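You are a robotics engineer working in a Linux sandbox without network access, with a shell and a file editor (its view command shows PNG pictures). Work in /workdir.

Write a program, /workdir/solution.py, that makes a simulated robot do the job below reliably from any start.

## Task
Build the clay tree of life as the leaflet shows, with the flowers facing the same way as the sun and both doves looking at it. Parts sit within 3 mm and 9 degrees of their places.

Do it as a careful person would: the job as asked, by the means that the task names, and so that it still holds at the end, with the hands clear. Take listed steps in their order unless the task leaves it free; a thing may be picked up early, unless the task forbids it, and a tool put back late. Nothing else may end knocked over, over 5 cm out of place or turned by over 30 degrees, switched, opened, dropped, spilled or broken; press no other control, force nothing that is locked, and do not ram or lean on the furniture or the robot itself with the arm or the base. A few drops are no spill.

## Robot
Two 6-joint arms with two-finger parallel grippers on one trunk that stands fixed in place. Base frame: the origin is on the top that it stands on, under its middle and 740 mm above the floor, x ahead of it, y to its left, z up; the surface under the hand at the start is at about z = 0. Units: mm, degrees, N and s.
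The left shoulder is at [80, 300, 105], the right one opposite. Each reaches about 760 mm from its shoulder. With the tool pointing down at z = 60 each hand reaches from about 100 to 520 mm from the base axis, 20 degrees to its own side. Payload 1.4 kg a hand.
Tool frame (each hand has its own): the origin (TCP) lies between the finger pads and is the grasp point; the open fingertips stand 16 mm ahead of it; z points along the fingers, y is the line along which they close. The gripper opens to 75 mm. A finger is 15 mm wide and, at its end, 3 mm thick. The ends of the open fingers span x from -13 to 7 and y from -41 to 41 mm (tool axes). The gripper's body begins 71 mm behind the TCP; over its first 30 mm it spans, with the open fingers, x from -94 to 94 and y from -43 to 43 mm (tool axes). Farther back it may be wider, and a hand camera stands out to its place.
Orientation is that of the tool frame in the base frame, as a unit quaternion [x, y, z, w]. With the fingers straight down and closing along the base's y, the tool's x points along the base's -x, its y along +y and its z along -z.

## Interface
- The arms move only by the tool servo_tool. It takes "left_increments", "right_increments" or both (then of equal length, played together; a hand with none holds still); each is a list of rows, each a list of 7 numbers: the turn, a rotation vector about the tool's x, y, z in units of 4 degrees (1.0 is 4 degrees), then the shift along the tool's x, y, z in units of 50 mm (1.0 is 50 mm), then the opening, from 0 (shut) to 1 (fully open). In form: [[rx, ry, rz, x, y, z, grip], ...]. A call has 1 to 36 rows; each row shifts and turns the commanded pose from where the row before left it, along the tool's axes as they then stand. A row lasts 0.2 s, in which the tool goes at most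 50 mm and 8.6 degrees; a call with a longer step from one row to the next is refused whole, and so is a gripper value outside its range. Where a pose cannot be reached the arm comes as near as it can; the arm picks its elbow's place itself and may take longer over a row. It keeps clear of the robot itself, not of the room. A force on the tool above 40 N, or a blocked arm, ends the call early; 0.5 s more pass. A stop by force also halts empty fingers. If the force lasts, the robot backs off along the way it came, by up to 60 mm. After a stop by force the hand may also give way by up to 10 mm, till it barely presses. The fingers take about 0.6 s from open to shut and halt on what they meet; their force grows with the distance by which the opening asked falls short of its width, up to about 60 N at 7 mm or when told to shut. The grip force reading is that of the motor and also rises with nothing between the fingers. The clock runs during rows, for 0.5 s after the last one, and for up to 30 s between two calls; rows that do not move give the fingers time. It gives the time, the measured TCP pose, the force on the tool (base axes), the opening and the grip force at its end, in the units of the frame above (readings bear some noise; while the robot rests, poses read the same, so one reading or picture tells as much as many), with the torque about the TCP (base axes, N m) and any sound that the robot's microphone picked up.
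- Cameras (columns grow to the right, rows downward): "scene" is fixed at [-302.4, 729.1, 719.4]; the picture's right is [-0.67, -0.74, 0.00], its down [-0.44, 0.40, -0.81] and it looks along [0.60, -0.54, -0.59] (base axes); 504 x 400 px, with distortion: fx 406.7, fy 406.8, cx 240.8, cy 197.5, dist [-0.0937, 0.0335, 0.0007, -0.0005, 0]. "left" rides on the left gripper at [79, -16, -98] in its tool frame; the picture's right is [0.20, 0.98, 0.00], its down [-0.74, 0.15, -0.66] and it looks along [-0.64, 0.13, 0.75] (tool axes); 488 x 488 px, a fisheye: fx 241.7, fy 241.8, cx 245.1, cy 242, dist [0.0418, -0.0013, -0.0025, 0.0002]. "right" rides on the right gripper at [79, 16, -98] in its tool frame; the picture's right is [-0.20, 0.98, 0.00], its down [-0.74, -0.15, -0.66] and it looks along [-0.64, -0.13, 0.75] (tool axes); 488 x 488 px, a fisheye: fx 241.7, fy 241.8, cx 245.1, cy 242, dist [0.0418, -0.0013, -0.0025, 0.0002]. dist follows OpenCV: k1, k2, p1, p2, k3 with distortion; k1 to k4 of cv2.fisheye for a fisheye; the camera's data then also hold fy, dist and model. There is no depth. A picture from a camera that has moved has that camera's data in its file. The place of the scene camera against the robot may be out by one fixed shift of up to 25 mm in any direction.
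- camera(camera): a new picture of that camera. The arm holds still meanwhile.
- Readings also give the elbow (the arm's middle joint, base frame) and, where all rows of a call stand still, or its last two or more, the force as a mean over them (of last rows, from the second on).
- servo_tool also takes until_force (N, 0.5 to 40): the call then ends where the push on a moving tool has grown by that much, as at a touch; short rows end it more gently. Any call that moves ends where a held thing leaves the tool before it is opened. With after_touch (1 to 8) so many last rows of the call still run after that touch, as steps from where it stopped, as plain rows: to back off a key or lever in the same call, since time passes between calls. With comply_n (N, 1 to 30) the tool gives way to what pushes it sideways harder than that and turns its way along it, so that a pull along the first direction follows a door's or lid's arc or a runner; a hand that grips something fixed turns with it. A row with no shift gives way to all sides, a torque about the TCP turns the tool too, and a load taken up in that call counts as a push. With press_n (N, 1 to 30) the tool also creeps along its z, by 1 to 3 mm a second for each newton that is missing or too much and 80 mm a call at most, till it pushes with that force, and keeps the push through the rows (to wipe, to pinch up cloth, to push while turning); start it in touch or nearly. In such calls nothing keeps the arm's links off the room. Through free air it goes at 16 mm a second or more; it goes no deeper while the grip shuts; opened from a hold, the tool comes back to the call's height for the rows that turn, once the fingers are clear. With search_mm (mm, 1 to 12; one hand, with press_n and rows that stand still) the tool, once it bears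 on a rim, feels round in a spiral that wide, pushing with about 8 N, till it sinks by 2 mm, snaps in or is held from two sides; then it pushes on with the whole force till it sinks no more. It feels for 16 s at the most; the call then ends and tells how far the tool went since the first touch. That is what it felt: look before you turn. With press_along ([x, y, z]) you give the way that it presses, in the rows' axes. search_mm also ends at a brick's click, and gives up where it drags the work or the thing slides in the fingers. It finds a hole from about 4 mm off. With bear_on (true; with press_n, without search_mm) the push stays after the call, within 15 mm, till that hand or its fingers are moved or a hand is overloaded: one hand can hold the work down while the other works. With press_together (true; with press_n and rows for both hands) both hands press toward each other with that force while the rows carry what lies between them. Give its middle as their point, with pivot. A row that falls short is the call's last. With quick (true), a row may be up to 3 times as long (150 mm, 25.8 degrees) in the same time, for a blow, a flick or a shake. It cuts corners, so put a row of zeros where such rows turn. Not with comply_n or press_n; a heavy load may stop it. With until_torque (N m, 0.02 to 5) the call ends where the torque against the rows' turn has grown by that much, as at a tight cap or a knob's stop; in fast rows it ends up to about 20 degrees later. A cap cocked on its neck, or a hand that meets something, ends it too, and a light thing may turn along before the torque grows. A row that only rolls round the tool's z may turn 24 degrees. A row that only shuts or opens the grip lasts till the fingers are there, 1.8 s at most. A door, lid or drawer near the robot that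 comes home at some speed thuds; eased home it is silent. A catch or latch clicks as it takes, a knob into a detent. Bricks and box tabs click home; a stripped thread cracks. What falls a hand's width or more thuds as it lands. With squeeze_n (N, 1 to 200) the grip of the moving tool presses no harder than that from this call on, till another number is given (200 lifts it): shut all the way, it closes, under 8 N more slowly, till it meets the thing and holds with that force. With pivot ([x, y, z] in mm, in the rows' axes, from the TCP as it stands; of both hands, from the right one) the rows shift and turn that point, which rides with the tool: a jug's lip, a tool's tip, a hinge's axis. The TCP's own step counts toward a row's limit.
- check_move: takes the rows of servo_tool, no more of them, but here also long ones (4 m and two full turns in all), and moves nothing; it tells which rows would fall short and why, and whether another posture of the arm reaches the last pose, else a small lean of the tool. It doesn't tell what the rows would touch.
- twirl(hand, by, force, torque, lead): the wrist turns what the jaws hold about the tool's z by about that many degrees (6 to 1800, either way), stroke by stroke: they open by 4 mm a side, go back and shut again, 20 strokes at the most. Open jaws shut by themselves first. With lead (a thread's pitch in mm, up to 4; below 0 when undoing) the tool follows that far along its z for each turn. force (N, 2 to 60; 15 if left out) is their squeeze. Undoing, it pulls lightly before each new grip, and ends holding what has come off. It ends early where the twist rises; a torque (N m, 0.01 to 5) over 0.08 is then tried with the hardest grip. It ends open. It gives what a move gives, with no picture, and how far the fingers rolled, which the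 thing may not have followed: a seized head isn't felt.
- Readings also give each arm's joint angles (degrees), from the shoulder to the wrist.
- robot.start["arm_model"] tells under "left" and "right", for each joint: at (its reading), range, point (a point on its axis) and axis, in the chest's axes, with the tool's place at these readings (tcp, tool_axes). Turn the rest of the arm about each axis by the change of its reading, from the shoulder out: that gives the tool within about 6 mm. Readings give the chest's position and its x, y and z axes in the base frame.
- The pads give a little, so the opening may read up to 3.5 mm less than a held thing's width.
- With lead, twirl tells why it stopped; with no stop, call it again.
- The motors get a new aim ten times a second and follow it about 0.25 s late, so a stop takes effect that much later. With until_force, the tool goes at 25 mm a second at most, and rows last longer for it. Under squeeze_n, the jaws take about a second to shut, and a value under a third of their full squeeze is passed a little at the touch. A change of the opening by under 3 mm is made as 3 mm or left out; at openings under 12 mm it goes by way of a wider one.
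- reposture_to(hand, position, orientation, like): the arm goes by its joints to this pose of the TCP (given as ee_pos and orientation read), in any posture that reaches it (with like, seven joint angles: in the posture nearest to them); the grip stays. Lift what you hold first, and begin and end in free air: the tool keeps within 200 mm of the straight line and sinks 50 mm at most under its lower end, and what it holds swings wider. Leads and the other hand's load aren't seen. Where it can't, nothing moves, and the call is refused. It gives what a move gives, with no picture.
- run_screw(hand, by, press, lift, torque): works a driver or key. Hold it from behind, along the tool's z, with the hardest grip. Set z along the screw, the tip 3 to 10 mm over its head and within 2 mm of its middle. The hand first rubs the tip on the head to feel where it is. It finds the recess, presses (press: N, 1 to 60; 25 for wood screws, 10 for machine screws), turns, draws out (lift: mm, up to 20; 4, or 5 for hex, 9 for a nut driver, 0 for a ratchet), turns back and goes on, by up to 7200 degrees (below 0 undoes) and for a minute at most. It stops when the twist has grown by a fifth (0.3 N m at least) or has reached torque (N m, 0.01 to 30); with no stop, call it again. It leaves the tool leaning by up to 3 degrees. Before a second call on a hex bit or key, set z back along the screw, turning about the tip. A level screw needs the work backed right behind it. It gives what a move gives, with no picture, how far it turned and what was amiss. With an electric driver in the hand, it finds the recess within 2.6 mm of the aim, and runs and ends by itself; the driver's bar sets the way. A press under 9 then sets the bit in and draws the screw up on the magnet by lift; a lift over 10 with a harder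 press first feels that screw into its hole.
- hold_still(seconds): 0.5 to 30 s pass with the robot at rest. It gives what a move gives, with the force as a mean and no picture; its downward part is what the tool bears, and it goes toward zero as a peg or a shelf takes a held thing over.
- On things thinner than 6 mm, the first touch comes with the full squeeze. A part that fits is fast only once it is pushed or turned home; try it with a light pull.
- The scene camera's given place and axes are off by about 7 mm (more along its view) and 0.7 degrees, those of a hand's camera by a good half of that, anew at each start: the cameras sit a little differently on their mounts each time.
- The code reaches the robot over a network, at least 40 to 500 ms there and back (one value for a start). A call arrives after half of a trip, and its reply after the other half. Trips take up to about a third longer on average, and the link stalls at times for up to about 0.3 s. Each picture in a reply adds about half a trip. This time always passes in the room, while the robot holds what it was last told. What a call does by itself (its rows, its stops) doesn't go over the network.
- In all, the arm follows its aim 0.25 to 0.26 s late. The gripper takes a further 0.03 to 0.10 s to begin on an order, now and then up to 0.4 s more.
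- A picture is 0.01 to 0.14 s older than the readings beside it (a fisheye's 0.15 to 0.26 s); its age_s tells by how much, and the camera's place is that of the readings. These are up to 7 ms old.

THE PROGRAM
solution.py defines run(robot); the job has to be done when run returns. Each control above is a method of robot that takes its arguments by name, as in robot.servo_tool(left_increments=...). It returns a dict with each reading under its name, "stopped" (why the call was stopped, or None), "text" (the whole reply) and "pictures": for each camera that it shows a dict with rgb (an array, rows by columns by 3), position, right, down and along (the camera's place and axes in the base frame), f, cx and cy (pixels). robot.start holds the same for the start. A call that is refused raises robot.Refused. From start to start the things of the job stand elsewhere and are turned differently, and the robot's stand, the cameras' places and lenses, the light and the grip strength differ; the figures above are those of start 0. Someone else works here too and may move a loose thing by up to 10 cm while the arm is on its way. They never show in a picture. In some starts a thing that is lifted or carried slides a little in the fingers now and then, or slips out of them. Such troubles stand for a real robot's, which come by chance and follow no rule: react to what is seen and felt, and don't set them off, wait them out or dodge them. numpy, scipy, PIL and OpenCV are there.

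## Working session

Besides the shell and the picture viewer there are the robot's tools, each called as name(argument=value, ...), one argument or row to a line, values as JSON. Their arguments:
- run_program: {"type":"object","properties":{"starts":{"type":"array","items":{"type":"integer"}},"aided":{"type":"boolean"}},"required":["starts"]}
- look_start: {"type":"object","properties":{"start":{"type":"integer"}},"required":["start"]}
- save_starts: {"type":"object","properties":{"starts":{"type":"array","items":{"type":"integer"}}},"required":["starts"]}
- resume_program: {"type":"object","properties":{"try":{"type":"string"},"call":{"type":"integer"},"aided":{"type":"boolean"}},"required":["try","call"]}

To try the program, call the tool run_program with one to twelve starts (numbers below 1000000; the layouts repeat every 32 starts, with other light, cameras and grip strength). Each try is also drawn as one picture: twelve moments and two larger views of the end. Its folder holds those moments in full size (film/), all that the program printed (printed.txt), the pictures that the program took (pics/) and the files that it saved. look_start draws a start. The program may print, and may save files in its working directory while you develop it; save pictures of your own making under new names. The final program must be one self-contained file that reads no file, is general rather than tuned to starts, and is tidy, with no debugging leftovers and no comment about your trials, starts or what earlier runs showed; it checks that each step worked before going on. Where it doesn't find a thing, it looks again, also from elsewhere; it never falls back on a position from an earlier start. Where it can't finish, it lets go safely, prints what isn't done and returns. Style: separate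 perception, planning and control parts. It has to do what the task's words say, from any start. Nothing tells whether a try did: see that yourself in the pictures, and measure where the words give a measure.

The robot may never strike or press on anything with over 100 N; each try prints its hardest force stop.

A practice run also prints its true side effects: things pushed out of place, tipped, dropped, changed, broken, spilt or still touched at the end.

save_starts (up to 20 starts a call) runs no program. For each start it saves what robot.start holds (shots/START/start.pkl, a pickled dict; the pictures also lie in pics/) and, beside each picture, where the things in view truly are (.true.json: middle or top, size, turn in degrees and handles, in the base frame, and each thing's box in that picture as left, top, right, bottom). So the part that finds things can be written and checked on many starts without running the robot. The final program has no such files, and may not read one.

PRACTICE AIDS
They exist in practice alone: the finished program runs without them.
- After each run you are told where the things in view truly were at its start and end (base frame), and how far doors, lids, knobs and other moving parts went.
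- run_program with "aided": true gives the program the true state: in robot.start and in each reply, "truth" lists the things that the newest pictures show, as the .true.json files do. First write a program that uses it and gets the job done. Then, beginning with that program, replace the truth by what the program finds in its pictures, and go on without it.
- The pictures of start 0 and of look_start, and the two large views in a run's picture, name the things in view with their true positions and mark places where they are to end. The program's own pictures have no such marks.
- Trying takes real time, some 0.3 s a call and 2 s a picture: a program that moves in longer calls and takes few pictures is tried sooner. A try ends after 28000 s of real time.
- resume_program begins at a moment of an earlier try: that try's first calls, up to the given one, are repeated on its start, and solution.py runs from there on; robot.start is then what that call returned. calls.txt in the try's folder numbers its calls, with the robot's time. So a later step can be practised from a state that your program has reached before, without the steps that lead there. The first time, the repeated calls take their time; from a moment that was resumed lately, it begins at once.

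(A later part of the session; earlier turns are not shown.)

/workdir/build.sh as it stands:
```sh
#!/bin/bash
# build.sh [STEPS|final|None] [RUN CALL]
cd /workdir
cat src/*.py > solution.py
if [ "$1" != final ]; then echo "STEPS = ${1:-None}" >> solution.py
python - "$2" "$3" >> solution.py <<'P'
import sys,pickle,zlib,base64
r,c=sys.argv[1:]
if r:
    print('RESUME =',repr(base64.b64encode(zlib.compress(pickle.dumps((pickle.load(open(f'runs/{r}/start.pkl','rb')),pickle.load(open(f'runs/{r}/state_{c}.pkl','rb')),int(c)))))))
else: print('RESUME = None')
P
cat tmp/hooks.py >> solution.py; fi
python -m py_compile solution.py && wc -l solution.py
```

```bash
cd /workdir; ./build.sh None 020_start7 116; cat src/d_belief.py
```

```text
2163 solution.py


class Kinematics:
    """One arm's joints; angles in radians, stiffness in N m per radian."""
    STIFFNESS = np.array([300, 330, 330, 20, 12, 10])

    def __init__(self, start, side):
        model, chest = start['arm_model'][side], np.array(start['chest position'])
        self.used = np.flatnonzero(np.linalg.norm(model['axis'], axis=1) > 0.5)
        self.at, self.limits = np.radians(model['at'])[self.used], np.radians(model['range'])[self.used]
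        self.points, self.axes = np.array(model['point'])[self.used] + chest, unit(np.array(model['axis'])[self.used])
        self.tool = pose(model['tcp'] + chest, Rotation.from_matrix(np.array(model['tool_axes']).T).as_matrix())
        wrist = self.points[5] + self.axes[5] * ((self.points[4] - self.points[5]) @ self.axes[5])
        self.wrist = transform(inverse(self.tool), wrist)
        self.home = self._angles(self.tool)
        corners = [self._in_plane(p - self.points[0], self.home[0]) for p in (*self.points[1:4], wrist)]
        self.shoulder, self.links = corners[0], np.diff(corners)
        self.senses = np.sign([self.axes[0, 2], np.cross(self.axes[4], self.tool[:3, 2]) @ self.axes[1],
                               -self.axes[5] @ self.tool[:3, 2]])

    @staticmethod
    def _in_plane(vector, bearing):
        return complex(vector[0] * np.cos(bearing) + vector[1] * np.sin(bearing), vector[2])

    def _angles(self, tool):
        """The arm's bearing, and the tool's dip in the arm's plane, its swing out of it and its roll."""
        x, y, _ = transform(tool, self.wrist) - self.points[0]
        bearing = np.arctan2(y, x)
        side = np.array([-np.sin(bearing), np.cos(bearing), 0]) @ tool[:3, :3]
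        return np.array([bearing, np.angle(self._in_plane(tool[:3, 2], bearing)),
                         np.arcsin(np.clip(side[2], -1, 1)), np.arctan2(side[1], side[0])])

    def solve(self, tool):
        """Joint angles for a pose, and their least distance to a limit in degrees (below 0: out of reach)."""
        angles = self._angles(tool)
        bearing, dip, swing, roll = wrap(angles - self.home, 2 * np.pi)
        span = (self._in_plane(transform(tool, self.wrist) - self.points[0], angles[0])
                - self.links[2] * np.exp(1j * dip) - self.shoulder)
        upper, lower = np.abs(self.links[:2])
        cosine = (abs(span) ** 2 + upper ** 2 - lower ** 2) / (2 * upper * abs(span))
        elbow = upper * np.exp(1j * (np.angle(span) + np.arccos(np.clip(cosine, -1, 1))))
        first, second = -np.angle(elbow / self.links[0]), -np.angle((span - elbow) / self.links[1])
        joints = self.at + [self.senses[0] * bearing, first, second - first, -dip - second,
                            self.senses[1] * swing, self.senses[2] * roll]
        margin = np.degrees(np.minimum(joints - self.limits[:, 0], self.limits[:, 1] - joints)).min()
        return joints, min(margin, (upper + lower - abs(span) - 10) / 3)

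    def place(self, joints):
        """The tool's pose, and a point on each joint's axis with that axis."""
        moved, points, axes = np.eye(4), [], []
        for point, axis, angle in zip(self.points, self.axes, joints - self.at):
            points.append(transform(moved, point))
            axes.append(moved[:3, :3] @ axis)
            about = rotation(axis * angle)
            moved = moved @ pose(point - about @ point, about)
        return moved @ self.tool, np.array(points), np.array(axes)

    def within_limits(self, joints, margin=0.03):
        return np.clip(joints, self.limits[:, 0] + margin, self.limits[:, 1] - margin)

    def loaded(self, tool, point, force):
        """The command under which the soft joints push with a force at a point of the tool, without bending."""
        joints = self.solve(tool)[0]
        plain, points, axes = self.place(joints)
        torques = np.cross(axes, transform(tool, point) - points) @ force / 1000
        return self.place(self.within_limits(joints + torques / self.STIFFNESS, 0.004))[0] @ inverse(plain) @ tool


class ArmError:
    """Where a tool truly is, given its reading.

    The unknowns are the joints' zeros (6), their sag per N m (6), the arm's
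    footing (6), and what is left over in the present posture (6).
    """
    LEFT_OVER = spread(0.5, 0.15)
    PRIOR = np.r_[np.radians([2.0] * 6 + [0.6] * 6) ** 2, np.diag(spread((6, 4, 3), 0.4)), np.diag(LEFT_OVER)]

    @staticmethod
    def correct(arm, reading, values):
        """The true pose, and the twists in the base frame that the unknowns give it."""
        joints = arm.solve(reading)[0]
        plain, points, axes = arm.place(joints)
        weights = [(12, 1, points[1:3].mean(0)), (10, 2, points[2:4].mean(0)), (5, 3, points[4]),
                   (7, 5, transform(plain, (-44, 0, -110)))]
        torques = sum(np.sum(np.cross(at - points, (0, 0, -newtons / 1000)) * axes, 1) * (np.arange(6) <= last)
                      for newtons, last, at in weights)
        bent, points, axes = arm.place(joints + values[:6] + values[6:12] * torques)
        footing = pose(arm.points[0])
        true = nudge(nudge(footing, values[12:18]) @ inverse(footing) @ bent @ inverse(plain) @ reading, values[18:])
        turns = np.c_[np.cross(points, axes), axes].T
        return true, np.c_[turns, turns * torques, adjoint(footing), adjoint(true)]


class Belief:
    """A Kalman filter over the arms' errors, the cameras' mounts and the parts' poses.

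    Every frame but the hands' hangs on a parent: a hand, another part, or the table (None).
    """

    def __init__(self, arms, mounts):
        self.arms, self.cov, self.slots = arms, np.zeros((0, 0)), {}
        self.errors, self.readings, self.local, self.parent, self.kind = {}, {}, {}, {}, {}
        self._frames = {}
        for side in arms:
            self.errors[side] = np.zeros(len(ArmError.PRIOR))
            self._restart(side, np.diag(ArmError.PRIOR))
            self.put(side + ' camera', None, side, mounts[side], spread((3, 3, 4), 0.4))

    def copy(self):
        twin = copy.copy(self)
        twin.__dict__.update({name: value.copy() for name, value in vars(self).items()})
        return twin

    def _restart(self, name, cov):
        if name not in self.slots:
            self.slots[name] = slice(len(self.cov), len(self.cov) + len(cov))
            self.cov = np.pad(self.cov, (0, len(cov)))
        slot = self.slots[name]
        self.cov[slot], self.cov[:, slot] = 0, 0
        self.cov[slot, slot] = cov
        self._frames = {}

    def put(self, name, kind, parent, local, cov):
        """Adds a frame or hangs it up anew."""
        self.parent[name], self.local[name] = parent, local
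        if kind:
            self.kind[name] = kind
        self._restart(name, cov)

    def loosen(self, name, cov):
        slot = self.slots[name]
        slot = slice(slot.stop - 6, slot.stop)
        self.cov[slot, slot] += cov

    def read(self, side, reading):
        """Takes a new reading; what was left over in the old posture fades with the way gone."""
        if side in self.readings:
            mm, degrees = gap_between(self.readings[side], reading)
            kept = np.exp(-mm / 60 - degrees / 20 - 0.1 * (mm > 0.4))
            slot = slice(self.slots[side].stop - 6, self.slots[side].stop)
            self.cov[slot] *= kept
            self.cov[:, slot] *= kept
            self.cov[slot, slot] += (1 - kept ** 2) * ArmError.LEFT_OVER
            self.errors[side] = self.errors[side] * np.r_[np.ones(18), np.full(6, kept)]
        self.readings[side] = reading
        self._frames = {}

    def reading_for(self, side, tool):
        """The reading at which the tool truly has this pose."""
        reading = tool
        for _ in range(3):
            reading = reading @ inverse(ArmError.correct(self.arms[side], reading, self.errors[side])[0]) @ tool
        return reading

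    def _frame(self, name):
        if name not in self._frames:
            at, slopes = np.eye(4), np.zeros((6, len(self.cov)))
            if name in self.arms:
                at, slopes[:, self.slots[name]] = ArmError.correct(self.arms[name], self.readings[name],
                                                                   self.errors[name])
            elif name is not None:
                above, inherited = self._frame(self.parent[name])
                at, slopes = above @ self.local[name], inherited.copy()
                slopes[:, self.slots[name]] = adjoint(at)
            self._frames[name] = at, slopes
        return self._frames[name]

    def pose(self, name):
        return self._frame(name)[0]

    def relative(self, name, base):
        """A frame's pose in another, that pose's covariance, and its slopes to the unknowns."""
        (at, slopes), (base_at, base_slopes) = self._frame(name), self._frame(base)
        slopes = adjoint(inverse(at)) @ (slopes - base_slopes)
        return inverse(base_at) @ at, slopes @ self.cov @ slopes.T, slopes

    def _flaws(self, name, base, local):
        """What is wrong with any fit. A part's size in a picture tells little of its distance."""
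        if name not in self.kind:
            return spread(0.12, 0.3)
        kind, ray = self.kind[name], np.zeros(6)
        if self.parent.get(base) in self.arms:
            ray[:3] = (inverse(local)[:3, 3] - kind.middle) / kind.girth * (0.9 if self.parent[name] in self.arms else 0.3)
        return spread(0.12, np.degrees(0.2 / kind.radius)) + np.outer(ray, ray)

    def _weigh(self, name, base, fit):
        expected, cov, slopes = self.relative(name, base)
        flaws = self._flaws(name, base, expected)
        inverted = np.linalg.inv(np.eye(6) + fit.information @ (cov + flaws))
        drive = inverted @ (fit.information @ twist_between(expected, fit.local) + fit.pull)
        return slopes, drive, inverted @ fit.information, drive @ (cov + flaws) @ drive

    def surprise(self, name, base, fit):
        return self._weigh(name, base, fit)[3]

    def fuse(self, name, base, fit):
        slopes, drive, gain, _ = self._weigh(name, base, fit)
        lever = self.cov @ slopes.T
        step = lever @ drive
        self.cov = self.cov - lever @ gain @ lever.T
        self.cov = (self.cov + self.cov.T) / 2
        for other, slot in self.slots.items():
            if other in self.arms:
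                self.errors[other] = self.errors[other] + step[slot]
            else:
                self.local[other] = nudge(self.local[other], step[slot])
        self._frames = {}

    def touch(self, name, base, height):
        """Takes in that a part's tip rests on a level face of another, at this height in that one's frame."""
        local, tip = self.relative(name, base)[0], np.array([0, 0, self.kind[name].tip])
        slopes = np.r_[local[2, :3], np.cross(tip, local[2, :3])] / 0.3
        self.fuse(name, base, Fit(local, np.outer(slopes, slopes), slopes * (height - transform(local, tip)[2]) / 0.3, 1, 1))

    def tip_doubt(self, name):
        """The deviation of a held part's tip, in mm."""
        to_tip = adjoint(shift(z=-self.kind[name].tip))[:3]
        return np.sqrt(np.trace(to_tip @ self.relative(name, self.parent[name])[1] @ to_tip.T))

    def forget(self, name):
        del self.kind[name]

    def take(self, side, name, grip):
        """Hangs a part on the hand that has just shut on it; the pads centre it and may turn it a little."""
        local = self.relative(name, side)[0]
        x, _, z = transform(local, grip.point)
        axis = local[:3, 0 if grip.contact == 'flat' else 2]
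        wanted = {'flat': axis * (0, 1, 0), 'line': axis * (1, 0, 1), 'point': axis}[grip.contact]
        local = pose((x, 0, z), rotation(np.cross(axis, unit(wanted))) @ local[:3, :3]) @ shift(*-np.array(grip.point))
        angles = {'flat': (0.4, 2, 0.4), 'line': (1.2, 2, 1.2), 'point': (2, 2, 2)}[grip.contact]
        from_pads = adjoint(inverse(local) @ shift(x, 0, z))
        self.put(name, None, side, local, from_pads @ spread((0.8, 0.3, 0.8), angles) @ from_pads.T)

    def held_by(self, side):
        return next((name for name in self.kind if self.parent[name] == side), None)

    def only(self, kind_name):
        return next((name for name, kind in self.kind.items() if kind.name == kind_name), None)

    def borne_by(self, base):
        """The parts that have been set on a part, and those on them."""
        return [part for name in self.kind if self.parent[name] == base for part in [name] + self.borne_by(name)]

    def touching(self, kind, at):
        """The parts that one of this kind at this pose would run into."""
        own = cKDTree(transform(at, kind.cloud))
        return [name for name, other in self.kind.items()
                if own.query(transform(self.pose(name), other.sparse), distance_upper_bound=3)[0].min() < 1.5]

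    def laid_out(self, kind=None):
        """The parts that still stand by themselves."""
        return [name for name, own in self.kind.items() if self.parent[name] is None and kind in (None, own)]

    def mesh(self, name):
        return self.kind[name].standing if self.parent[name] is None else self.kind[name].loose

    def jolt(self, name):
        """The covariance of a small sudden move of a part."""
        parent = self.parent[name]
        if parent is None:
            return spread((4, 4, 0.3), (0.3, 0.3, 4))
        if parent not in self.arms:
            return spread((0.5, 0.5, 4), 3)
        from_pads = adjoint(inverse(self.local[name]) @ shift(z=6))
        sinking = np.r_[3 * self.pose(parent)[2, :3] * (1, 0, 1), 0, 0, 0]
        return from_pads @ (spread((2.2, 0.4, 2.2), (2, 5, 1.5)) + np.outer(sinking, sinking)) @ from_pads.T


class Eyes:
    """Brings the belief into line with pictures."""

    def __init__(self, belief):
        self.belief = belief
        self.cast = {side: np.zeros(3) for side in belief.arms}
        self.votes, self.fits, self.imprints = {}, {}, {}
        self.picture = self.side = self.width = None

    def draw(self, belief, extra=()):
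        """Draws the hand, the parts in view and maybe further items, which come last."""
        self.picture.pose = belief.pose(self.side + ' camera')
        names, items = [self.side], [(hand_mesh(round(self.width * 2) / 2), belief.pose(self.side))]
        for name, kind in belief.kind.items():
            middle = transform(inverse(self.picture.pose) @ belief.pose(name), kind.middle)
            distance = np.linalg.norm(middle)
            off_axis = np.arccos(middle[2] / distance) - np.arcsin(min(kind.radius / distance, 1))
            if off_axis < 1.1 and distance < 330 + 2 * kind.radius:
                names.append(name)
                items.append((belief.mesh(name), belief.pose(name)))
        return names, Drawing(self.picture, items + list(extra))

    def absorb(self, side, data, width, focus=()):
        """Fits all parts in view. Returns those that should show but don't."""
        self.picture, self.side, self.width = Picture(data, self.cast[side]), side, width
        camera, trial, held = side + ' camera', self.belief.copy(), self.belief.held_by(side)
        names, drawing = self.draw(trial)
        areas = {name: drawing.area(index) for index, name in enumerate(names)}
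        order = sorted(names, key=lambda name: (name != side, name != held, -areas[name]))
        seen, jolts, absent = [], {}, []
        for name in order:
            sighting = Sighting(drawing, names.index(name))
            if not sighting.usable or areas[name] < 80 or (name == side and not 20 < width):
                continue
            fit, jolt = self._fit_held(trial, name, sighting) if name == held else self._fit(trial, name, sighting, focus)
            if jolt is not None:
                jolts[name] = jolt
                trial.loosen(name, jolt)
            if convincing(fit) and trial.surprise(name, camera, fit) < 25:
                trial.fuse(name, camera, fit)
                seen.append(name)
            elif name != side and (fit.paint < 0.55 or fit.edges < 0.25) and areas[name] > 150:
                absent.append(name)
            if name != side:
                self.votes[name] += int(name in seen and fit.edges > trial.kind[name].key.edges - 0.1) - (name in absent)
        self._commit(trial, seen, jolts)
        if held and (held in seen or held not in jolts):
            self.memorise(held)
        return absent

    def memorise(self, name):
        """Notes how the part between the fingers looks in the last picture."""
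        names, drawing = self.draw(self.belief)
        self.imprints[name] = Imprint(self.picture, drawing.item == names.index(name))

    def _fit(self, belief, name, sighting, focus):
        """Fits an item where it is expected, or a standing part nearby. Gives the fit and the jolt that it implies."""
        expected, cov, _ = belief.relative(name, self.side + ' camera')
        fit = sighting.fit(expected, cov)
        odd = belief.surprise(name, self.side + ' camera', fit) > 25
        if name in belief.laid_out() and (odd or fit.edges < (0.8 if name in focus else 0.45)):
            other = sighting.fit(expected, cov + belief.jolt(name))
            if convincing(other) and other.edges > 0.5 and merit(other) > merit(fit) + (-0.03 if odd else 0.12):
                return other, belief.jolt(name)
        return fit, None

    def _fit_held(self, belief, name, sighting):
        """Likewise for the held part, which is taken to have slid only where its imprint says so."""
        expected, cov, _ = belief.relative(name, self.side + ' camera')
        moved, alike = self.imprints[name].compare(self.picture)
        middle = transform(expected, sighting.points.mean(0))
        rays = pixel_slopes(self.picture, np.array([middle, middle]), np.eye(2))
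        start = pose(np.linalg.pinv(rays) @ moved) @ expected
        jolt = belief.jolt(name) * min(moved @ moved / 36, 1)
        fit = sighting.refine(expected, cov + jolt, start, (5, 3, 2) if sighting.doubt(start, cov + jolt) > 0.8 else (3, 2))
        if alike < 0.35:
            other = sighting.fit(expected, cov + belief.jolt(name))
            if convincing(other) and merit(other) > merit(fit) + 0.12:
                return other, belief.jolt(name)
        return fit, jolt if moved.any() else None

    def _commit(self, trial, seen, jolts):
        """Draws the parts where the first round found them, and fuses the finer fits."""
        belief, camera = self.belief, self.side + ' camera'
        for name in belief.kind:
            belief.loosen(name, jolts.get(name, 1e-4 * belief.jolt(name)))
        names, drawing = self.draw(trial)
        self.fits, tints = {}, [np.zeros((30, 3))]
        for name in (name for name in seen if name in names):
            sighting = Sighting(drawing, names.index(name))
            if sighting.usable:
                fit = self.fits[name] = sighting.refine(*belief.relative(name, camera)[:2], sighting.drawn, (2, 2))
                belief.fuse(name, camera, fit)
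                tints.append(sighting.tints(fit.local))
        self.cast[self.side] = self.cast[self.side] + 0.5 * np.median(np.vstack(tints), 0)

    def _spots(self, kind, taken, middle, reach):
        """Places on the table where a kind's paint stands out."""
        steps = np.arange(-reach, reach + 1, 2.0)
        grid = np.stack(np.meshgrid(steps + middle[0], steps + middle[1], [kind.rest + kind.key.height]), -1)[:, :, 0]
        pixels = self.picture.project(grid)
        paint = self.picture.paint_map(kind.key.paint) ** 2 * ~taken
        flat = (self.picture.look_up(paint, pixels) * self.picture.inside(pixels)).astype(np.float32)
        size = kind.key.radius / 2
        peaks = cv2.GaussianBlur(flat, (0, 0), 0.6 * size) - cv2.GaussianBlur(flat, (0, 0), 2 * size)
        highest = cv2.dilate(peaks, np.ones((int(4 * size) | 1,) * 2))
        rows, columns = np.nonzero((peaks >= highest) & (peaks > 0.07))
        best = np.argsort(-peaks[rows, columns])[:6]
        return grid[rows[best], columns[best], :2]

    def _turns(self, kind, spot):
        """The likeliest poses of a part near a spot, by its paints."""
        mesh = kind.standing
        points, quads = mesh.sample(260, mesh.areas ** 0.8 * (mesh.paint != HOLE) * (mesh.normals[:, 2] > -0.5))
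        offsets = kind.key.radius * np.array([-0.5, -0.25, 0, 0.25, 0.5])
        yaws = np.arange(-90, kind.period - 90, 9) if kind.period > 90 else [0]
        yaws = np.arange(-45, 45, 6) if kind.name == 'foot' else yaws
        poses = np.array([shift(spot[0] + x, spot[1] + y, kind.rest) @ turn(z=yaw)
                          for yaw, x, y in product(yaws, offsets, offsets)])
        placings = inverse(self.picture.pose) @ poses
        eyes = -np.einsum('nij,ni->nj', placings[:, :3, :3], placings[:, :3, 3])
        weights = np.maximum(unit(eyes) @ mesh.normals[quads].T, 0)
        scores = paint_scores(self.picture, placings, points, mesh.paint[quads], 2.0)
        scores = np.sum((scores - 0.3) * weights, 1) / weights.sum(1).mean()
        by_yaw = scores.reshape(len(yaws), -1)
        first = np.argmax(by_yaw.max(1))
        second = np.argmax(by_yaw.max(1) - 9 * (np.abs(wrap(np.array(yaws) - yaws[first], 180)) < 25))
        return [poses[k * by_yaw.shape[1] + by_yaw[k].argmax()] for k in {first, second} if by_yaw[k].max() > 0.03]

    def find(self, name, kind, middle, reach):
        """Looks for a standing part that the belief doesn't explain yet, and enters it."""
        others, camera = self.belief.copy(), self.side + ' camera'
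        load = [(others.mesh(part), others.relative(part, name)[0]) for part in others.borne_by(name)]
        for part in [name] + others.borne_by(name):
            others.kind.pop(part, None)
        taken = cv2.dilate((self.draw(others)[1].item >= 0).astype(np.uint8), np.ones((5, 5))) > 0
        best = None
        for spot in self._spots(kind, taken, middle, reach):
            for guess in self._turns(kind, spot):
                fit, trial = self._try_pose(others, name, kind, guess, load)
                if fit and fit.edges > kind.key.edges and fit.paint > 0.65 and (not best or merit(fit) > merit(best[0])):
                    rivals = others.touching(kind, trial.pose(name))
                    if all(others.kind[rival].radius < kind.radius for rival in rivals):
                        best = fit, trial
            if best:
                break
        if not best:
            return False
        found = best[1].pose(name)
        self.belief.put(name, kind, None, shift(*found[:2, 3], kind.rest) @ turn(z=heading(found)), self.unplaced(kind))
        self.belief.fuse(name, camera, best[0])
        self.fits[name] = best[0]
        self.votes[name] = 0
        return True

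    @staticmethod
    def unplaced(kind):
        return spread((30, 30, 0.4), (0.4, 0.4, 15 if kind.period > 90 or kind.name == 'foot' else 0.1))

    def _try_pose(self, others, name, kind, guess, load):
        camera, fit = self.side + ' camera', None
        trial = others.copy()
        trial.put(name, None, None, guess, self.unplaced(kind))
        expected, cov, _ = trial.relative(name, camera)
        local = expected
        for stage in range(2):
            at = others.pose(camera) @ local
            drawing = self.draw(others, [(mesh, at @ on) for mesh, on in load] + [(kind.standing, at)])[1]
            sighting = Sighting(drawing, len(drawing.items) - 1)
            if not sighting.usable or len(sighting.contour.points) < 30:
                return None, None
            if stage == 0:
                local = sighting.search(local, spread((3, 3, 1), (1, 1, 5)))
            fit = sighting.refine(expected, cov, local, (3, 2, 2) if stage else (5, 4, 3))
            local = fit.local
            if fit.paint < 0.5:
                return None, None
        if trial.surprise(name, camera, fit) > 20:
            return None, None
        trial.fuse(name, camera, fit)
        return fit, trial

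    def wanted(self, kind):
        """How many parts of a kind should still be standing on the table."""
        belief = self.belief
        return SUPPLY[kind.name] - sum(own is kind and belief.parent[name] is not None for name, own in belief.kind.items())

    def lacking(self, kind):
        return sum(self.votes[name] > 0 for name in self.belief.laid_out(kind)) < self.wanted(kind)

    def side_of(self, name):
        return 'left' if self.belief.pose(name)[1, 3] > 0 else 'right'

    def doubt(self, side):
        """Has the parts on one side of the table confirmed anew."""
        for name in self.belief.laid_out():
            if self.side_of(name) == side and not self.belief.borne_by(name):
                self.votes[name] = 0

    def unsure_sides(self):
        """The sides of the table on which a part may still have to be found or confirmed."""
        sides = set()
        for kind in filter(self.lacking, KINDS.values()):
            names = self.belief.laid_out(kind)
            sides |= set(self.belief.arms if len(names) < self.wanted(kind) else map(self.side_of, names))
        return sides

    def discover(self):
        """Enters parts that haven't been seen before, and drops finds that don't bear out."""
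        belief = self.belief
        for kind in (KINDS[name] for name in SUPPLY):
            for name in belief.laid_out(kind):
                rivals = belief.touching(kind, belief.pose(name))
                doubtful = self.votes[name] < 0 or any(belief.kind[rival].radius > kind.radius for rival in rivals)
                if doubtful and not belief.borne_by(name):
                    belief.forget(name)
            for name in (f'{kind.name} {k + 1}' for k in range(2 * SUPPLY[kind.name] + 1)):
                if name not in belief.kind and not (self.lacking(kind)
                                                    and self.find(name, kind, belief.pose(self.side)[:2, 3], 240)):
                    break

    def keep_best(self):
        for kind in KINDS.values():
            ranked = sorted(self.belief.laid_out(kind), key=lambda name: (not self.belief.borne_by(name), -self.votes[name]))
            for name in ranked[self.wanted(kind):]:
                self.belief.forget(name)

    def square_apples(self):
        """An apple's peg is hidden, but it stands square to the board like those of its neighbours."""
        belief = self.belief
        flat = [belief.pose(name) for name in belief.laid_out() if belief.kind[name].stem and belief.kind[name].period > 90]
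        yaw = np.median([wrap(heading(at), 90) for at in flat] or [0])
        for name in belief.laid_out(KINDS['apple']):
            belief.put(name, None, None, pose(belief.pose(name)[:3, 3]) @ turn(z=yaw), spread((1, 1, 0.4), (0.4, 0.4, 0.1)))
```

```bash
cd /workdir; cat src/e_plan.py; cat src/b_shapes.py
```

```text
# ======================================================================
# Planning
# ======================================================================

TILT, OFFSET = 7.0, 2.0

Place = namedtuple('Place', 'kind holder local depth')
Plan = namedtuple('Plan', 'side name grip hold spin score')


def leaflet():
    """The places in the leaflet's order. Of two like places, the far one comes first.

    A place's depth is how far its part goes down from the first touch to its seat.
    """
    def pair(kind, holder, x, y, z=SOCKET_SEAT):
        return [Place(kind, holder, shift(k * x if not y else x, k * y, z), KINDS[kind].stem) for k in (1, -1)]

    def on_post(kind, z):
        return [Place(kind, 'foot', shift(z=FOOT_TOP + z), POST_TOP - FOOT_TOP - z)]

    doves = [Place('dove', 'crown', turn(z=yaw) @ shift(0, CROWN_ARM, SOCKET_SEAT), PEG) for yaw in (0, 180)]
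    return (on_post('green bough', 0)
            + pair('apple', 'green bough', SHORT_ARM, 0) + pair('pink flower', 'green bough', 0, LONG_ARM)
            + pair('candle', 'green bough', 0, CUP_ARM, CUP_FLOOR)
            + on_post('bead', HUB) + on_post('teal bough', HUB + BEAD)
            + pair('yellow flower', 'teal bough', -TEAL_ARM[0], TEAL_ARM[1])
            + pair('blue flower', 'teal bough', TEAL_ARM[0], TEAL_ARM[1])
            + on_post('bead', 2 * HUB + BEAD) + on_post('crown', 2 * HUB + 2 * BEAD) + doves)


def home(kind, at):
    """The place on its board from which a part is taken."""
    return Place(kind.name, None, at, FIGURE_BOARD - kind.rest - kind.tip if kind.stem else 0.0)


def opening_for(grip):
    return min(round(grip.width + 15), 75)


def segment_distance(points, start, end):
    share = np.clip((points - start) @ (end - start) / np.sum((end - start) ** 2), 0, 1)
    return np.linalg.norm(points - start - share[:, None] * (end - start), axis=1)


@lru_cache(None)
def hand_cloud(width):
    return np.vstack([Mesh(finger_skins(width)).cloud(3.5), Mesh(palm_skins(width)).cloud(7.0)])


class Room:
    """What one arm has to keep clear of; if it is `alone`, the other arm is taken to be at rest."""
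    FAR, ARMS_APART = 25.0, 138.0

    def __init__(self, planner, side, without=None, alone=False):
        belief = planner.belief
        self.planner, self.belief, self.side, self.arm = planner, belief, side, belief.arms[side]
        clouds = [transform(belief.pose(name), kind.cloud) for name, kind in belief.kind.items()
                  if name != without and belief.parent[name] != side]
        self.parts = cKDTree(np.vstack(clouds + [np.zeros((1, 3))]))
        self.bodies, self.links = [(np.zeros(3), np.array([0, 0, 700.0]), 60)], []
        for other, arm in belief.arms.items():
            self.bodies.append((arm.points[0] * (1, 1, 0), arm.points[0] + (0, 0, 60), 48))
            if other != side:
                tool = planner.rest(other) if alone else belief.pose(other)
                points = arm.place(arm.solve(tool)[0])[1]
                self.links = list(zip(points[:4], [*points[1:4], tool[:3, 3]]))

    def clearance(self, tool, joints, cloud):
        """The least distance from the arm, and from a cloud that rides on its tool, to anything else."""
        plain, links, _ = self.arm.place(joints)
        points, coarse = transform(tool, cloud), transform(tool, cloud[::4])
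        forearm = np.vstack([np.linspace(links[2], links[3], 8), np.linspace(links[3], links[5], 4)])
        spine = np.vstack([forearm, np.linspace(links[5], transform(plain, (0, 0, 16)), 5)])
        to_upper_arm = segment_distance(transform(plain, cloud[::4]), links[1], links[2])
        gaps = [self.parts.query(points, distance_upper_bound=self.FAR)[0].min(),
                self.parts.query(forearm, distance_upper_bound=self.FAR + 42)[0].min() - 42,
                self.planner.headroom(points[points[:, 2] < 60] if points[:, 2].min() < 60 else coarse, coarse),
                np.min(to_upper_arm - np.where(cloud[::4, 0] > 30, 44, 50))]
        for start, end, radius in self.bodies:
            gaps += [segment_distance(coarse, start, end).min() - radius,
                     segment_distance(forearm, start, end).min() - radius - 42]
        for start, end in self.links:
            gaps += [segment_distance(coarse, start, end).min() - 75,
                     segment_distance(spine, start, end).min() - self.ARMS_APART]
        return min(self.FAR, *gaps)


class Way:
    """A search for a clear way between two postures. Near its ends it may be as tight as they are."""
    LEVERS = np.array([430, 400, 350, 230, 200, 170])

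    def __init__(self, room, cloud, first, last):
        self.room, self.arm, self.cloud, self.first, self.last = room, room.arm, cloud, first, last
        self.ends = [(self.arm.place(joints)[0][:3, 3], self._gap(joints)[1] - 2) for joints in (first, last)]

    def _gap(self, joints):
        reading = self.arm.place(joints)[0]
        tool = ArmError.correct(self.arm, reading, self.room.belief.errors[self.room.side])[0]
        return reading[:3, 3], self.room.clearance(tool, joints, self.cloud)

    def _free(self, joints, margin):
        point, gap = self._gap(joints)
        return gap >= min(margin, *(least + np.linalg.norm(point - end) / 10 for end, least in self.ends))

    def _fill(self, *knots):
        """Joint angles in even steps from knot to knot."""
        path = []
        for start, end in zip(knots, knots[1:]):
            count = int(np.ceil(np.max(np.abs(end - start) * self.LEVERS) / 16))
            path += [start + (end - start) * (k + 1) / count for k in range(count)]
        return path or [knots[-1]]

    def through(self, knots, margin):
        """The path through these postures if it is clear, else None."""
        path = self._fill(*knots)
        order = np.argsort(np.arange(len(path)) % 4, kind='stable')
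        return path if all(self._free(path[k], margin) for k in order) else None

    def explore(self, margin):
        """Grows trees of clear paths from both ends until they meet."""
        rng, trees = np.random.default_rng(0), ([[self.first]], [[self.last]])

        def grow(tree, aim, most):
            branch = min(tree, key=lambda branch: np.linalg.norm((branch[-1] - aim) * self.LEVERS))
            steps = list(takewhile(lambda joints: self._free(joints, margin), self._fill(branch[-1], aim)[:most]))
            tree += [branch + [joints] for joints in steps[::-3]]
            return branch + steps[-1:]

        for side in (0, 1) * 400:
            aim = self.first + rng.random() * (self.last - self.first) + rng.normal(size=6) * 170 / self.LEVERS
            own = grow(trees[side], self.arm.within_limits(aim), 6)
            other = grow(trees[1 - side], own[-1], None)
            if np.allclose(own[-1], other[-1]):
                return self._shorten((own + other[-2::-1])[::1 - 2 * side], margin)
        return None

    def _shorten(self, knots, margin):
        kept, at = [knots[0]], 0
        while at < len(knots) - 1:
            at = next(k for k in range(len(knots) - 1, at, -1)
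                      if k == at + 1 or self.through([knots[at], knots[k]], margin))
            kept.append(knots[at])
        return self._fill(*kept)


class Planner:
    """Chooses grips, leans, viewpoints and paths."""

    def __init__(self, belief):
        self.belief, self.boards, self.limits, self.shunned = belief, np.zeros((0, 4)), {}, []
        self.lens = {side: Mesh(lens_skins(belief.local[side + ' camera'])).cloud(3.5) for side in belief.arms}

    def note_table(self):
        """Boards lie under the parts that are laid out; what stands beyond the farthest ones is unknown."""
        belief = self.belief
        self.boards = np.array([(*belief.pose(name)[:2, 3], belief.kind[name].radius + 30, belief.kind[name].rest)
                                for name in belief.laid_out()]).reshape(-1, 4)
        points = np.vstack([transform(belief.pose(name), belief.kind[name].sparse) for name in belief.kind])
        self.limits = {sign: points[sign * points[:, 1] > 0, 0].max(initial=400) + 10 for sign in (1, -1)}

    def headroom(self, low, coarse):
        on_board = np.linalg.norm(low[:, None, :2] - self.boards[:, :2], axis=2) < self.boards[:, 2]
        gap = np.min(low[:, 2] - np.max(on_board * self.boards[:, 3], 1, initial=0))
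        for sign, limit in self.limits.items():
            beyond = coarse[sign * coarse[:, 1] > 120]
            gap = np.min(limit + 0.6 * beyond[:, 2] - beyond[:, 0], initial=gap)
        return gap

    def cloud(self, side, width, load=False):
        """The hand with its camera, and with what it holds, in the tool's frame."""
        clouds = [hand_cloud(round(width)), self.lens[side]]
        held = self.belief.held_by(side)
        if load and held:
            clouds.append(transform(self.belief.local[held], self.belief.kind[held].cloud))
        return np.vstack(clouds)

    def joints(self, side, tool):
        return self.belief.arms[side].solve(self.belief.reading_for(side, tool))

    def seat(self, place):
        return self.belief.pose(self.belief.only(place.holder)) @ place.local

    def ease(self, room, tool, cloud, rise):
        """Rates a pose and the way straight up from it, by joint margins and clearance: 0 (won't do) to 1."""
        if min(room.arm.solve(shift(z=z) @ tool)[1] for z in (0, rise)) < -8:
            return 0.0
        (low, margin), (high, high_margin) = (self.joints(room.side, shift(z=z) @ tool) for z in (0, rise))
        margin, gap = min(margin, high_margin), room.FAR
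        for share in (0, 0.5, 1):
            if margin > 0 and gap > 3:
                gap = min(gap, room.clearance(shift(z=share * rise) @ tool, low + share * (high - low), cloud))
        troubles = sum(side == room.side and np.all(np.less(gap_between(bad, tool), (25, 13)))
                       for side, bad in self.shunned)
        return np.tanh(max(margin, 0) / 7) * np.tanh(max(gap - 3, 0) / 6) * 0.2 ** troubles

    def holds(self, kind, side):
        """The ways of gripping a kind of part in which the open hand is clear of it."""
        own = cKDTree(kind.cloud)
        for grip in kind.grips:
            cloud = self.cloud(side, opening_for(grip))
            for pitch, yaw in product(grip.pitches, grip.yaws):
                hold = shift(*grip.point) @ tool_down(yaw, pitch) @ shift(2, 0, -grip.reach)
                if own.query(transform(hold, cloud), distance_upper_bound=4)[0].min() > 3.5:
                    yield grip, yaw, pitch, hold

    def shun(self, side, tool):
        """Notes a pose that has given trouble."""
        self.shunned.append((side, tool))

    def choose(self, place, names):
        """The best arm, part and grip for a place, or None."""
        kind, seat, plans = KINDS[place.kind], self.seat(place), []
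        for side in self.belief.arms:
            rooms, placings = {name: Room(self, side, name, True) for name in names}, {}
            for (grip, yaw, pitch, hold), name in product(self.holds(kind, side), rooms):
                cloud, picking = self.cloud(side, opening_for(grip)), None
                way = np.linalg.norm(self.belief.pose(name)[:2, 3] - self.belief.arms[side].points[0, :2])
                for spin in range(-180, 180, kind.period or 15) if kind.period < 360 else [0]:
                    key = grip.point, pitch, (yaw, spin) if kind.period > 90 else wrap(yaw + spin)
                    if key not in placings:
                        placings[key] = self.ease(rooms[name], seat @ turn(z=spin) @ hold, cloud, place.depth + 8)
                    if placings[key] and picking is None:
                        picking = self.ease(rooms[name], self.belief.pose(name) @ hold, cloud, 40)
                    if placings[key] and picking:
                        cost = abs(pitch - grip.best) / 60 + abs(spin) / {0: 1500, 90: 900}.get(kind.period, 150) + way / 2000
                        plans.append(Plan(side, name, grip, hold, spin, np.log(picking * placings[key]) - cost))
        return max(plans, key=lambda plan: plan.score, default=None)

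    def poised(self, place, spin, height, offset=(0, 0), tilt=(0, 0)):
        """A part's pose with its tip at a height above the first touch, set off sideways and leaning."""
        tip = KINDS[place.kind].tip
        return (self.seat(place) @ shift(*offset, tip + place.depth + height) @ turn(-tilt[1], tilt[0])
                @ turn(z=spin) @ shift(z=-tip))

    def corners(self, side, place, spin, width):
        """The directions of the hole's corners toward which the held part may lean, the easiest first."""
        room, cloud = Room(self, side), self.cloud(side, width)
        hold = inverse(self.belief.local[self.belief.held_by(side)])
        corners = unit(list(product((1, -1), repeat=2)))
        ease = np.array([self.ease(room, self.poised(place, spin, -3, 5 * corner, TILT * corner) @ hold, cloud, 12)
                         for corner in corners])
        return [corners[k] for k in np.argsort(-ease) if ease[k] >= 0.5 * ease.max()]

    def _within_reach(self, side, tool):
        """Joint angles that bring the tool's point to its place, with the tool leaning if it has to."""
        arm, reading = self.belief.arms[side], self.belief.reading_for(side, tool)
        joints = arm.within_limits(arm.solve(reading)[0])
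        for _ in range(8):
            reached = arm.place(joints)[0]
            if gap_between(reached, reading)[0] < 2:
                break
            joints = arm.within_limits(arm.solve(pose(reading[:3, 3], reached[:3, :3]))[0])
        return joints

    def _arches(self, side, goal):
        """Postures by which to go up, over and down to a pose, the lowest first."""
        arm, start = self.belief.arms[side], self.belief.pose(side)
        lowest = min(start[2, 3], goal[2, 3])
        for rise, out in sorted(product(range(0, 260, 25), (0, 50, 100, -50)), key=lambda p: p[0] + 0.7 * abs(p[1])):
            up, down = ([self._within_reach(side, shift(z=np.clip(lowest + rise - end[2, 3], 0, most)) @ end)
                         for most in (30, None)] for end in (start, goal))
            middle = arm.place((up[1] + down[1]) / 2)[0]
            middle[:2, 3] += out * unit(middle[:2, 3] - arm.points[0, :2])
            yield *up, arm.within_limits(arm.solve(middle)[0]), *down[::-1]

    def route(self, side, goal, width):
        """Readings along a clear way to a pose; None if there is none."""
        arm = self.belief.arms[side]
        first, last = arm.solve(self.belief.readings[side])[0], self._within_reach(side, goal)
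        way = Way(Room(self, side), self.cloud(side, width, load=True), first, last)
        arches = (way.through([first, *arch, last], margin) for margin in (14, 8) for arch in self._arches(side, goal))
        path = next(filter(None, arches), None) or way.explore(10) or way.explore(5)
        return path and [arm.place(joints)[0] for joints in path]

    def lookouts(self, side):
        """Poses from which an arm's camera sweeps its side of the table."""
        sign, shoulder = (1 if side == 'left' else -1), self.belief.arms[side].points[0]
        sweep = {'left': ((0, 280), (45, 250), (15, 220), (-35, 240)), 'right': ((0, 280), (0, 210), (-25, 220), (-35, 310))}
        more = ((-10, 350), (-45, 270), (25, 310), (-62, 260), (60, 300), (-10, 200))
        return [shift(*shoulder[:2], 215) @ turn(z=sign * bearing) @ shift(reach) @ tool_down(0, 14)
                for bearing, reach in sweep[side] + more]

    def is_clear(self, side, tool):
        return Room(self, side).clearance(tool, self.joints(side, tool)[0], self.cloud(side, 75, load=True)) > 12

    def rest(self, side):
        """Where an idle arm waits."""
        shoulder = self.belief.arms[side].points[0]
        return shift(*shoulder[:2], 200) @ turn(z=35 * np.sign(shoulder[1])) @ shift(340) @ tool_down(0, 18)

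    def viewpoints(self, side, point):
        """Poses from which a point shows clear of the fingers, those near the present one first."""
        room, cloud, found = Room(self, side), self.cloud(side, 75, load=True), []
        mount = self.belief.local[side + ' camera']
        for yaw, pitch, distance in product(range(-150, 180, 30), (0, 15, 30), (190, 240)):
            tool = tool_down(yaw, pitch)
            tool[:3, 3] = point - tool[:3, :3] @ transform(mount, distance * unit([0, -0.45, 1]))
            if self.ease(room, tool, cloud, 0) > 0.7:
                found.append(tool)
        return sorted(found, key=lambda tool: np.dot(gap_between(self.belief.pose(side), tool), (1, 2)))


FOOT_TOP, POST_TOP, HUB, BEAD, SUN, SLAB, PEG = 34.2, 170.0, 26.0, 32.0, 52.2, 10.8, 13.7
SOCKET_TOP, SOCKET_SEAT, CUP_TOP, CUP_FLOOR, BOUGH_BOARD, FIGURE_BOARD = 32.3, 32.9, 48.0, 33.3, 9.0, 22.0
LONG_ARM, SHORT_ARM, CUP_ARM, TEAL_ARM, CROWN_ARM = 80.1, 62.1, 123.2, (31.1, 52.1), 54.2


def socket(x, y):
    return lathe([(0, 11.2), (7.3, 11.2), (9.4, 14), (9.4, SOCKET_TOP), (-3.3, SOCKET_TOP), (-3.3, 17), (0, 17)],
                 [YELLOW] * 4 + [HOLE] * 2, shift(x, y))


def hub(colour):
    return lathe([(-5.3, 0), (17.8, 0), (17.8, HUB), (-5.3, HUB), (-5.3, 0)], [colour] * 3 + [HOLE], size=32)


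def twig(x, y, colour):
    reach = np.hypot(x, y)
    path = [(15, 6.5), (reach / 2, 6.5), (reach - 10, 6.5), (reach - 3.5, 5.5), (reach, 15)]
    return branch(path, 6.2, colour, turn(z=np.degrees(np.arctan2(-x, y))))


def faces(radius, colour, thickness, height):
    return [spot(radius, colour, shift(k * thickness / 2, 0, height) @ turn(y=k * 90)) for k in (1, -1)]


def foot_skins():
    dots = [spot(7.8, (WHITE, YELLOW, PINK)[k % 3], turn(z=-15 - 30 * k) @ shift(60.95, 0, 19.6) @ turn(y=28.6))
            for k in range(12)]
    shaft = [(-5.0, z) for z in np.linspace(FOOT_TOP - 0.5, POST_TOP - 1.5, 10)]
    return [lathe([(0, 0), (72, 0), (72, 13.5), (49.3, 25.9), (18, FOOT_TOP), (0, FOOT_TOP)], BLUE, size=48),
            lathe([(0, FOOT_TOP - 0.5), *shaft, (-3.9, POST_TOP), (0, POST_TOP)], STEEL, size=4), *dots]


def green_skins():
    skins = [hub(GREEN)]
    path = [(y, 6.4) for y in (15, 35, 55, 75, 95, 108)] + [(120.5, 12.5), (123.2, 17.8), (123.2, 33)]
    cup = [(0, 31.5), (7, 31.5), (12, 32), (12, CUP_TOP), (7.5, CUP_TOP), (7.5, CUP_FLOOR), (0, CUP_FLOOR)]
    for k in (1, -1):
        skins += [socket(0, k * LONG_ARM), socket(k * SHORT_ARM, 0), twig(k * SHORT_ARM, 0, GREEN),
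                  lathe(cup, PINK, shift(0, k * CUP_ARM)), branch(path, 6.2, GREEN, turn(z=90 - 90 * k))]
    return skins


def teal_skins():
    ends = [(a * TEAL_ARM[0], b * TEAL_ARM[1]) for a in (1, -1) for b in (1, -1)]
    return [hub(TEAL)] + [socket(*end) for end in ends] + [twig(*end, TEAL) for end in ends]


def crown_skins():
    cap = lathe([(0, 24), (-5.3, 24), (-5.3, 0), (18, 0), (18, HUB), (0, HUB)], [HOLE] * 2 + [PURPLE] * 3, size=32)
    sun = [slab(rosette(12, 21.15, 3.9, SUN, 0, 72), SLAB, YELLOW), *faces(12.8, ORANGE, SLAB, SUN)]
    ends = (CROWN_ARM, -CROWN_ARM)
    return [cap] + sun + [socket(0, y) for y in ends] + [twig(0, y, PURPLE) for y in ends]


def bead_skins():
    return [lathe([(7.8, 0), (16.1, 0), (19.3, 6), (19.7, 16), (19.3, 26), (16.1, BEAD), (7.8, BEAD), (7.8, 0)],
                  [ORANGE] * 6 + [HOLE], size=32)]


def collar():
    return lathe([(0, 0), (7.5, 0), (7.5, 2.9), (5.2, 6.8), (0, 6.8)], GREEN)


def flower_skins(colour):
    return [collar(), slab(rosette(8, 9.7, 5.95, 20.9, 0, 64), SLAB, colour),
            *faces(6.35, WHITE, SLAB + 0.8, 20.9), *faces(3.2, ORANGE, SLAB + 2, 20.9)]


def apple_skins():
    return [collar(), lathe([(0, 7.6), (9.25, 7.6), (12, 10.3), (14.5, 18.1), (13.55, 26), (8.9, 31.3), (0, 30.3)], RED)]


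def dove_skins():
    angle = np.linspace(0, 2 * np.pi, 16, endpoint=False)
    body = [(-9.6, 6.4), (-13.6, 12.1), (-14.7, 22.6), (0.9, 22), (11.6, 21.8), (10.9, 9.4), (8.4, 6.7)]
    return [collar(), slab(body, SLAB, WHITE),
            slab(np.c_[6.6 * np.cos(angle) - 11.1, 6.6 * np.sin(angle) + 26.9], SLAB, WHITE),
            slab([(7, 21.2), (18, 33.5), (24.2, 24.2), (12.5, 13.8)], 8.2, BLUE),
            slab([(-17.3, 30), (-24, 26.9), (-18.7, 25.7)], 5, ORANGE, 0.2)]


def candle_skins(lowest, chamfer):
    shaft = [(7, z) for z in np.linspace(lowest + chamfer, 67.9, 6)]
    return [lathe([(0, lowest), (7 - chamfer, lowest), *shaft, (0, 73.3)], [WAX] * 7 + [CREAM])]


def peg():
    return lathe([(0, -PEG), (-2, -PEG), (-3, 1 - PEG), (-3, 0.5), (0, 0.5)], STEEL, size=4)


def block(x, y, z, colour):
    ring = np.array([(x[0], y[0]), (x[1], y[0]), (x[1], y[1]), (x[0], y[1])], float)
    middle = ring * 0 + ring.mean(0)
    layers = [(middle, z[0]), (ring, z[0]), (ring, z[1]), (middle, z[1])]
    return [np.c_[flat, np.full(4, height)] for flat, height in layers], colour


def finger_skins(width):
    """Both fingers in the tool's frame; only their lower halves are matched to pictures."""
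    skins = []
    for k in (1, -1):
        rings = [np.array([(7, k * (width / 2 + inner), z), (7, k * (width / 2 + outer), z),
                           (back, k * (width / 2 + inner + 2), z), (back, k * (width / 2 + inner), z)])
                 for z, back, outer, inner in ((16.1, -5.3, 2.8, -0.3), (-10, -26.3, 7.4, 0), (-30, -47.8, 15.4, 2.2),
                                               (-46, -75, 23, 2), (-60, -88, 24, 2))]
        fine = [a + (b - a) * share for a, b in zip(rings, rings[1:]) for share in (0.5, 1)]
        ends = [ring * 0 + ring.mean(0) for ring in (rings[0], rings[-1])]
        skins.append(([ends[0], rings[0], *fine, ends[1]], [GREY] * 6 + [VAGUE] * 4))
    return skins


def palm_skins(width):
    reach = max(48, width / 2 + 24)
    return [block((-92, 6), (-reach, reach), (-84, -56), VAGUE),
            lathe([(0, -84), (30, -84), (30, -200), (0, -200)], VAGUE, shift(-44))]


def lens_skins(mount):
    """The hand camera and its stalk in the tool's frame."""
    cube = block((-12, 12), (-12, 12), (-24, 0), VAGUE)
    root, end = np.array([-15.0, 0, -118]), transform(mount, [0, 0, -12])
    along = unit(end - root)
    aside = unit(np.cross(along, [0, 0, 1.0]))
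    stalk = lathe([(0, 0), (5, 0), (5, np.linalg.norm(end - root)), (0, np.linalg.norm(end - root))], VAGUE,
                  pose(root, np.c_[aside, np.cross(along, aside), along]), 8)
    return [(transform(mount, cube[0]), VAGUE), stalk]


Grip = namedtuple('Grip', 'point width contact yaws pitches reach best', defaults=[25])
Key = namedtuple('Key', 'paint height radius edges', defaults=[0.6])


class Kind:
    """A kind of part.

    key       the patch of paint by which it is spotted, and the share of its edges that must match
    rest      the height of its origin where it is laid out
    period    the turn about z that leaves it as it was; 0 if it is round
    stem      how far its peg or end sinks into its place
    """

    def __init__(self, name, skins, key, rest, period, grips, stem=0.0, loose=None):
        self.name, self.key, self.rest, self.period = name, key, rest, period
        self.grips, self.stem = grips, stem
        self.standing, self.loose = Mesh(skins), Mesh(loose or skins)
        self.tip = self.loose.points[:, 2].min()
        self.cloud, self.sparse = self.loose.cloud(3.0), self.loose.cloud(7.0)
        self.middle = (self.standing.points.min(0) + self.standing.points.max(0)) / 2
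        self.radius = np.linalg.norm(self.standing.points - self.middle, axis=1).max()
        self.girth = np.median(np.ptp(self.standing.points, axis=0))


def figure(name, skins, key, period, grip):
    return Kind(name, skins, key, FIGURE_BOARD, period, [grip], PEG, skins + [peg()])


def all_kinds():
    around, across = range(-180, 180, 15), (90, -90)
    steep, slanted = range(-30, 30, 5), range(10, 55, 5)

    def by_socket(x, y):
        yaw = np.degrees(np.arctan2(y, x))
        return Grip((x, y, 27), 18.8, 'line', (yaw - 90, yaw + 90), slanted, 8)

    flowers = [figure(name + ' flower', flower_skins(paint), Key(paint, 24, 9), 180,
                      Grip((0, 0, 23), SLAB, 'flat', across, slanted, 5))
               for name, paint in (('pink', PINK), ('yellow', YELLOW), ('blue', BLUE))]
    kinds = flowers + [
        figure('apple', apple_skins(), Key(RED, 20, 12), 90, Grip((0, 0, 19), 29, 'point', around, slanted, 6)),
        figure('dove', dove_skins(), Key(WHITE, 20, 8), 360, Grip((0, -1, 19), SLAB, 'flat', across, slanted, 7)),
        Kind('candle', candle_skins(17, 0.1), Key(CREAM, 70, 6, 0.77), 5.0, 0, [Grip((0, 0, 56), 14, 'line', around, slanted, 5)],
             CUP_TOP - CUP_FLOOR, loose=candle_skins(0, 2.2)),
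        Kind('foot', foot_skins(), Key(BLUE, 26, 45), 0.0, 90, []),
        Kind('green bough', green_skins(), Key(GREEN, 18, 16), BOUGH_BOARD, 180,
             [by_socket(k * SHORT_ARM, 0) for k in (1, -1)]),
        Kind('teal bough', teal_skins(), Key(TEAL, 18, 16), BOUGH_BOARD, 180,
             [by_socket(a * TEAL_ARM[0], b * TEAL_ARM[1]) for a in (1, -1) for b in (1, -1)]),
        Kind('bead', bead_skins(), Key(ORANGE, 20, 17), BOUGH_BOARD, 0,
             [Grip((0, 0, 20), 39.4, 'point', around, steep, 9, 0)]),
        Kind('crown', crown_skins(), Key(PURPLE, 16, 14), BOUGH_BOARD, 180,
             [Grip((0, 0, SUN + 4), SLAB, 'flat', across, slanted, 4),
              Grip((0, 0, SUN), 50, 'line', (0, 180), slanted, 6)])]
    return {kind.name: kind for kind in kinds}


KINDS = all_kinds()
SUPPLY = {'foot': 1, 'green bough': 1, 'teal bough': 1, 'crown': 1, 'bead': 2, 'pink flower': 2, 'yellow flower': 2,
          'blue flower': 2, 'apple': 2, 'dove': 2, 'candle': 2}


@lru_cache(None)
def hand_mesh(width):
    return Mesh(finger_skins(width) + palm_skins(width))
```

resume_program(
  try="020_start7",
  call=116,
  aided=true,
)

```text
start 7: the program ran to its end; ended at 1842 s after 632 calls; force stops 0; side effects: none; picture: runs/021_start7/film.png
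truly, at the start (base frame, mm): green bough middle [401.0, 416.0, 32.0], turned -96.0 degrees; teal bough middle [255.0, 360.0, 26.0], turned -96.0 degrees; sun crown middle [214.0, 507.0, 48.0], turned -96.0 degrees; orange bead middle [293.0, 542.0, 25.0], turned -96.0 degrees; orange bead middle [286.0, 471.0, 25.0], turned -96.0 degrees; candle middle [446.0, -151.0, 44.0], turned -89.0 degrees; candle middle [449.0, -295.0, 44.0], turned -89.0 degrees; pink flower middle [387.0, -297.0, 34.0], turned -89.0 degrees; pink flower middle [260.0, -156.0, 34.0], turned -89.0 degrees; red clay apple middle [384.0, -153.0, 31.0], turned -89.0 degrees; red clay apple middle [263.0, -300.0, 31.0], turned -89.0 degrees; yellow flower middle [323.0, -226.0, 34.0], turned -89.0 degrees; yellow flower middle [322.0, -154.0, 34.0], turned -89.0 degrees; blue flower middle [261.0, -228.0, 34.0], turned -89.0 degrees; blue flower middle [385.0, -225.0, 34.0], turned -89.0 degrees; white dove middle [447.0, -223.0, 32.0], turned -89.0 degrees
truly, at the end (base frame, mm): green bough middle [271.0, 140.0, 57.0], turned 90.0 degrees; teal bough middle [270.0, 140.0, 109.0], turned -90.0 degrees; sun crown middle [271.0, 140.0, 189.0], turned -90.0 degrees; orange bead middle [271.0, 140.0, 134.0], turned -96.0 degrees; orange bead middle [271.0, 140.0, 76.0], turned 173.0 degrees; candle middle [271.0, 263.0, 106.0], turned -85.0 degrees; candle middle [270.0, 17.0, 106.0], turned -89.0 degrees; pink flower middle [271.0, 60.0, 79.0], turned -90.0 degrees; pink flower middle [271.0, 220.0, 79.0], turned -90.0 degrees; red clay apple middle [333.0, 140.0, 76.0], turned -90.0 degrees; red clay apple middle [209.0, 140.0, 76.0], turned -91.0 degrees; yellow flower middle [240.0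, 192.0, 137.0], turned -90.0 degrees; yellow flower middle [239.0, 88.0, 137.0], turned -90.0 degrees; blue flower middle [301.0, 192.0, 137.0], turned -90.0 degrees; blue flower middle [301.0, 88.0, 137.0], turned -90.0 degrees; white dove middle [367.0, 219.0, 13.0], turned -70.0 degrees
TROUBLE in travel the arm was stopped
NOTE put_back
TROUBLE in travel the arm was stopped
TROUBLE in travel the arm was stopped
TROUBLE in pick the dove was not where it had been
Traceback (most recent call last):
  File "solution.py", line 2032, in build
    self.fill(todo[0])
    ~~~~~~~~~^^^^^^^^^
  File "solution.py", line 2086, in g
    try: out = f(self, *a, **k)
               ~^^^^^^^^^^^^^^^
  File "solution.py", line 2013, in fill
    raise trouble
  File "solution.py", line 2004, in fill
    carrier.pick()
    ~~~~~~~~~~~~^^
  File "solution.py", line 2086, in g
    try: out = f(self, *a, **k)
               ~^^^^^^^^^^^^^^^
  File "solution.py", line 1745, in pick
    raise Lost(f'the {self.kind.name} was not where it had been')
<run_path>.Lost: the dove was not where it had been

During handling of the above exception, another exception occurred:

Traceback (most recent call last):
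  File "solution.py", line 2161, in run
    try: b.build()
         ~~~~~~~^^
  File "solution.py", line 2037, in build
    except (Trouble, self.robot.Refused) as trouble:
TypeError: catching classes that do not inherit from BaseException is not allowed

calls 748 looks 148 real 1018 cpu 180
```

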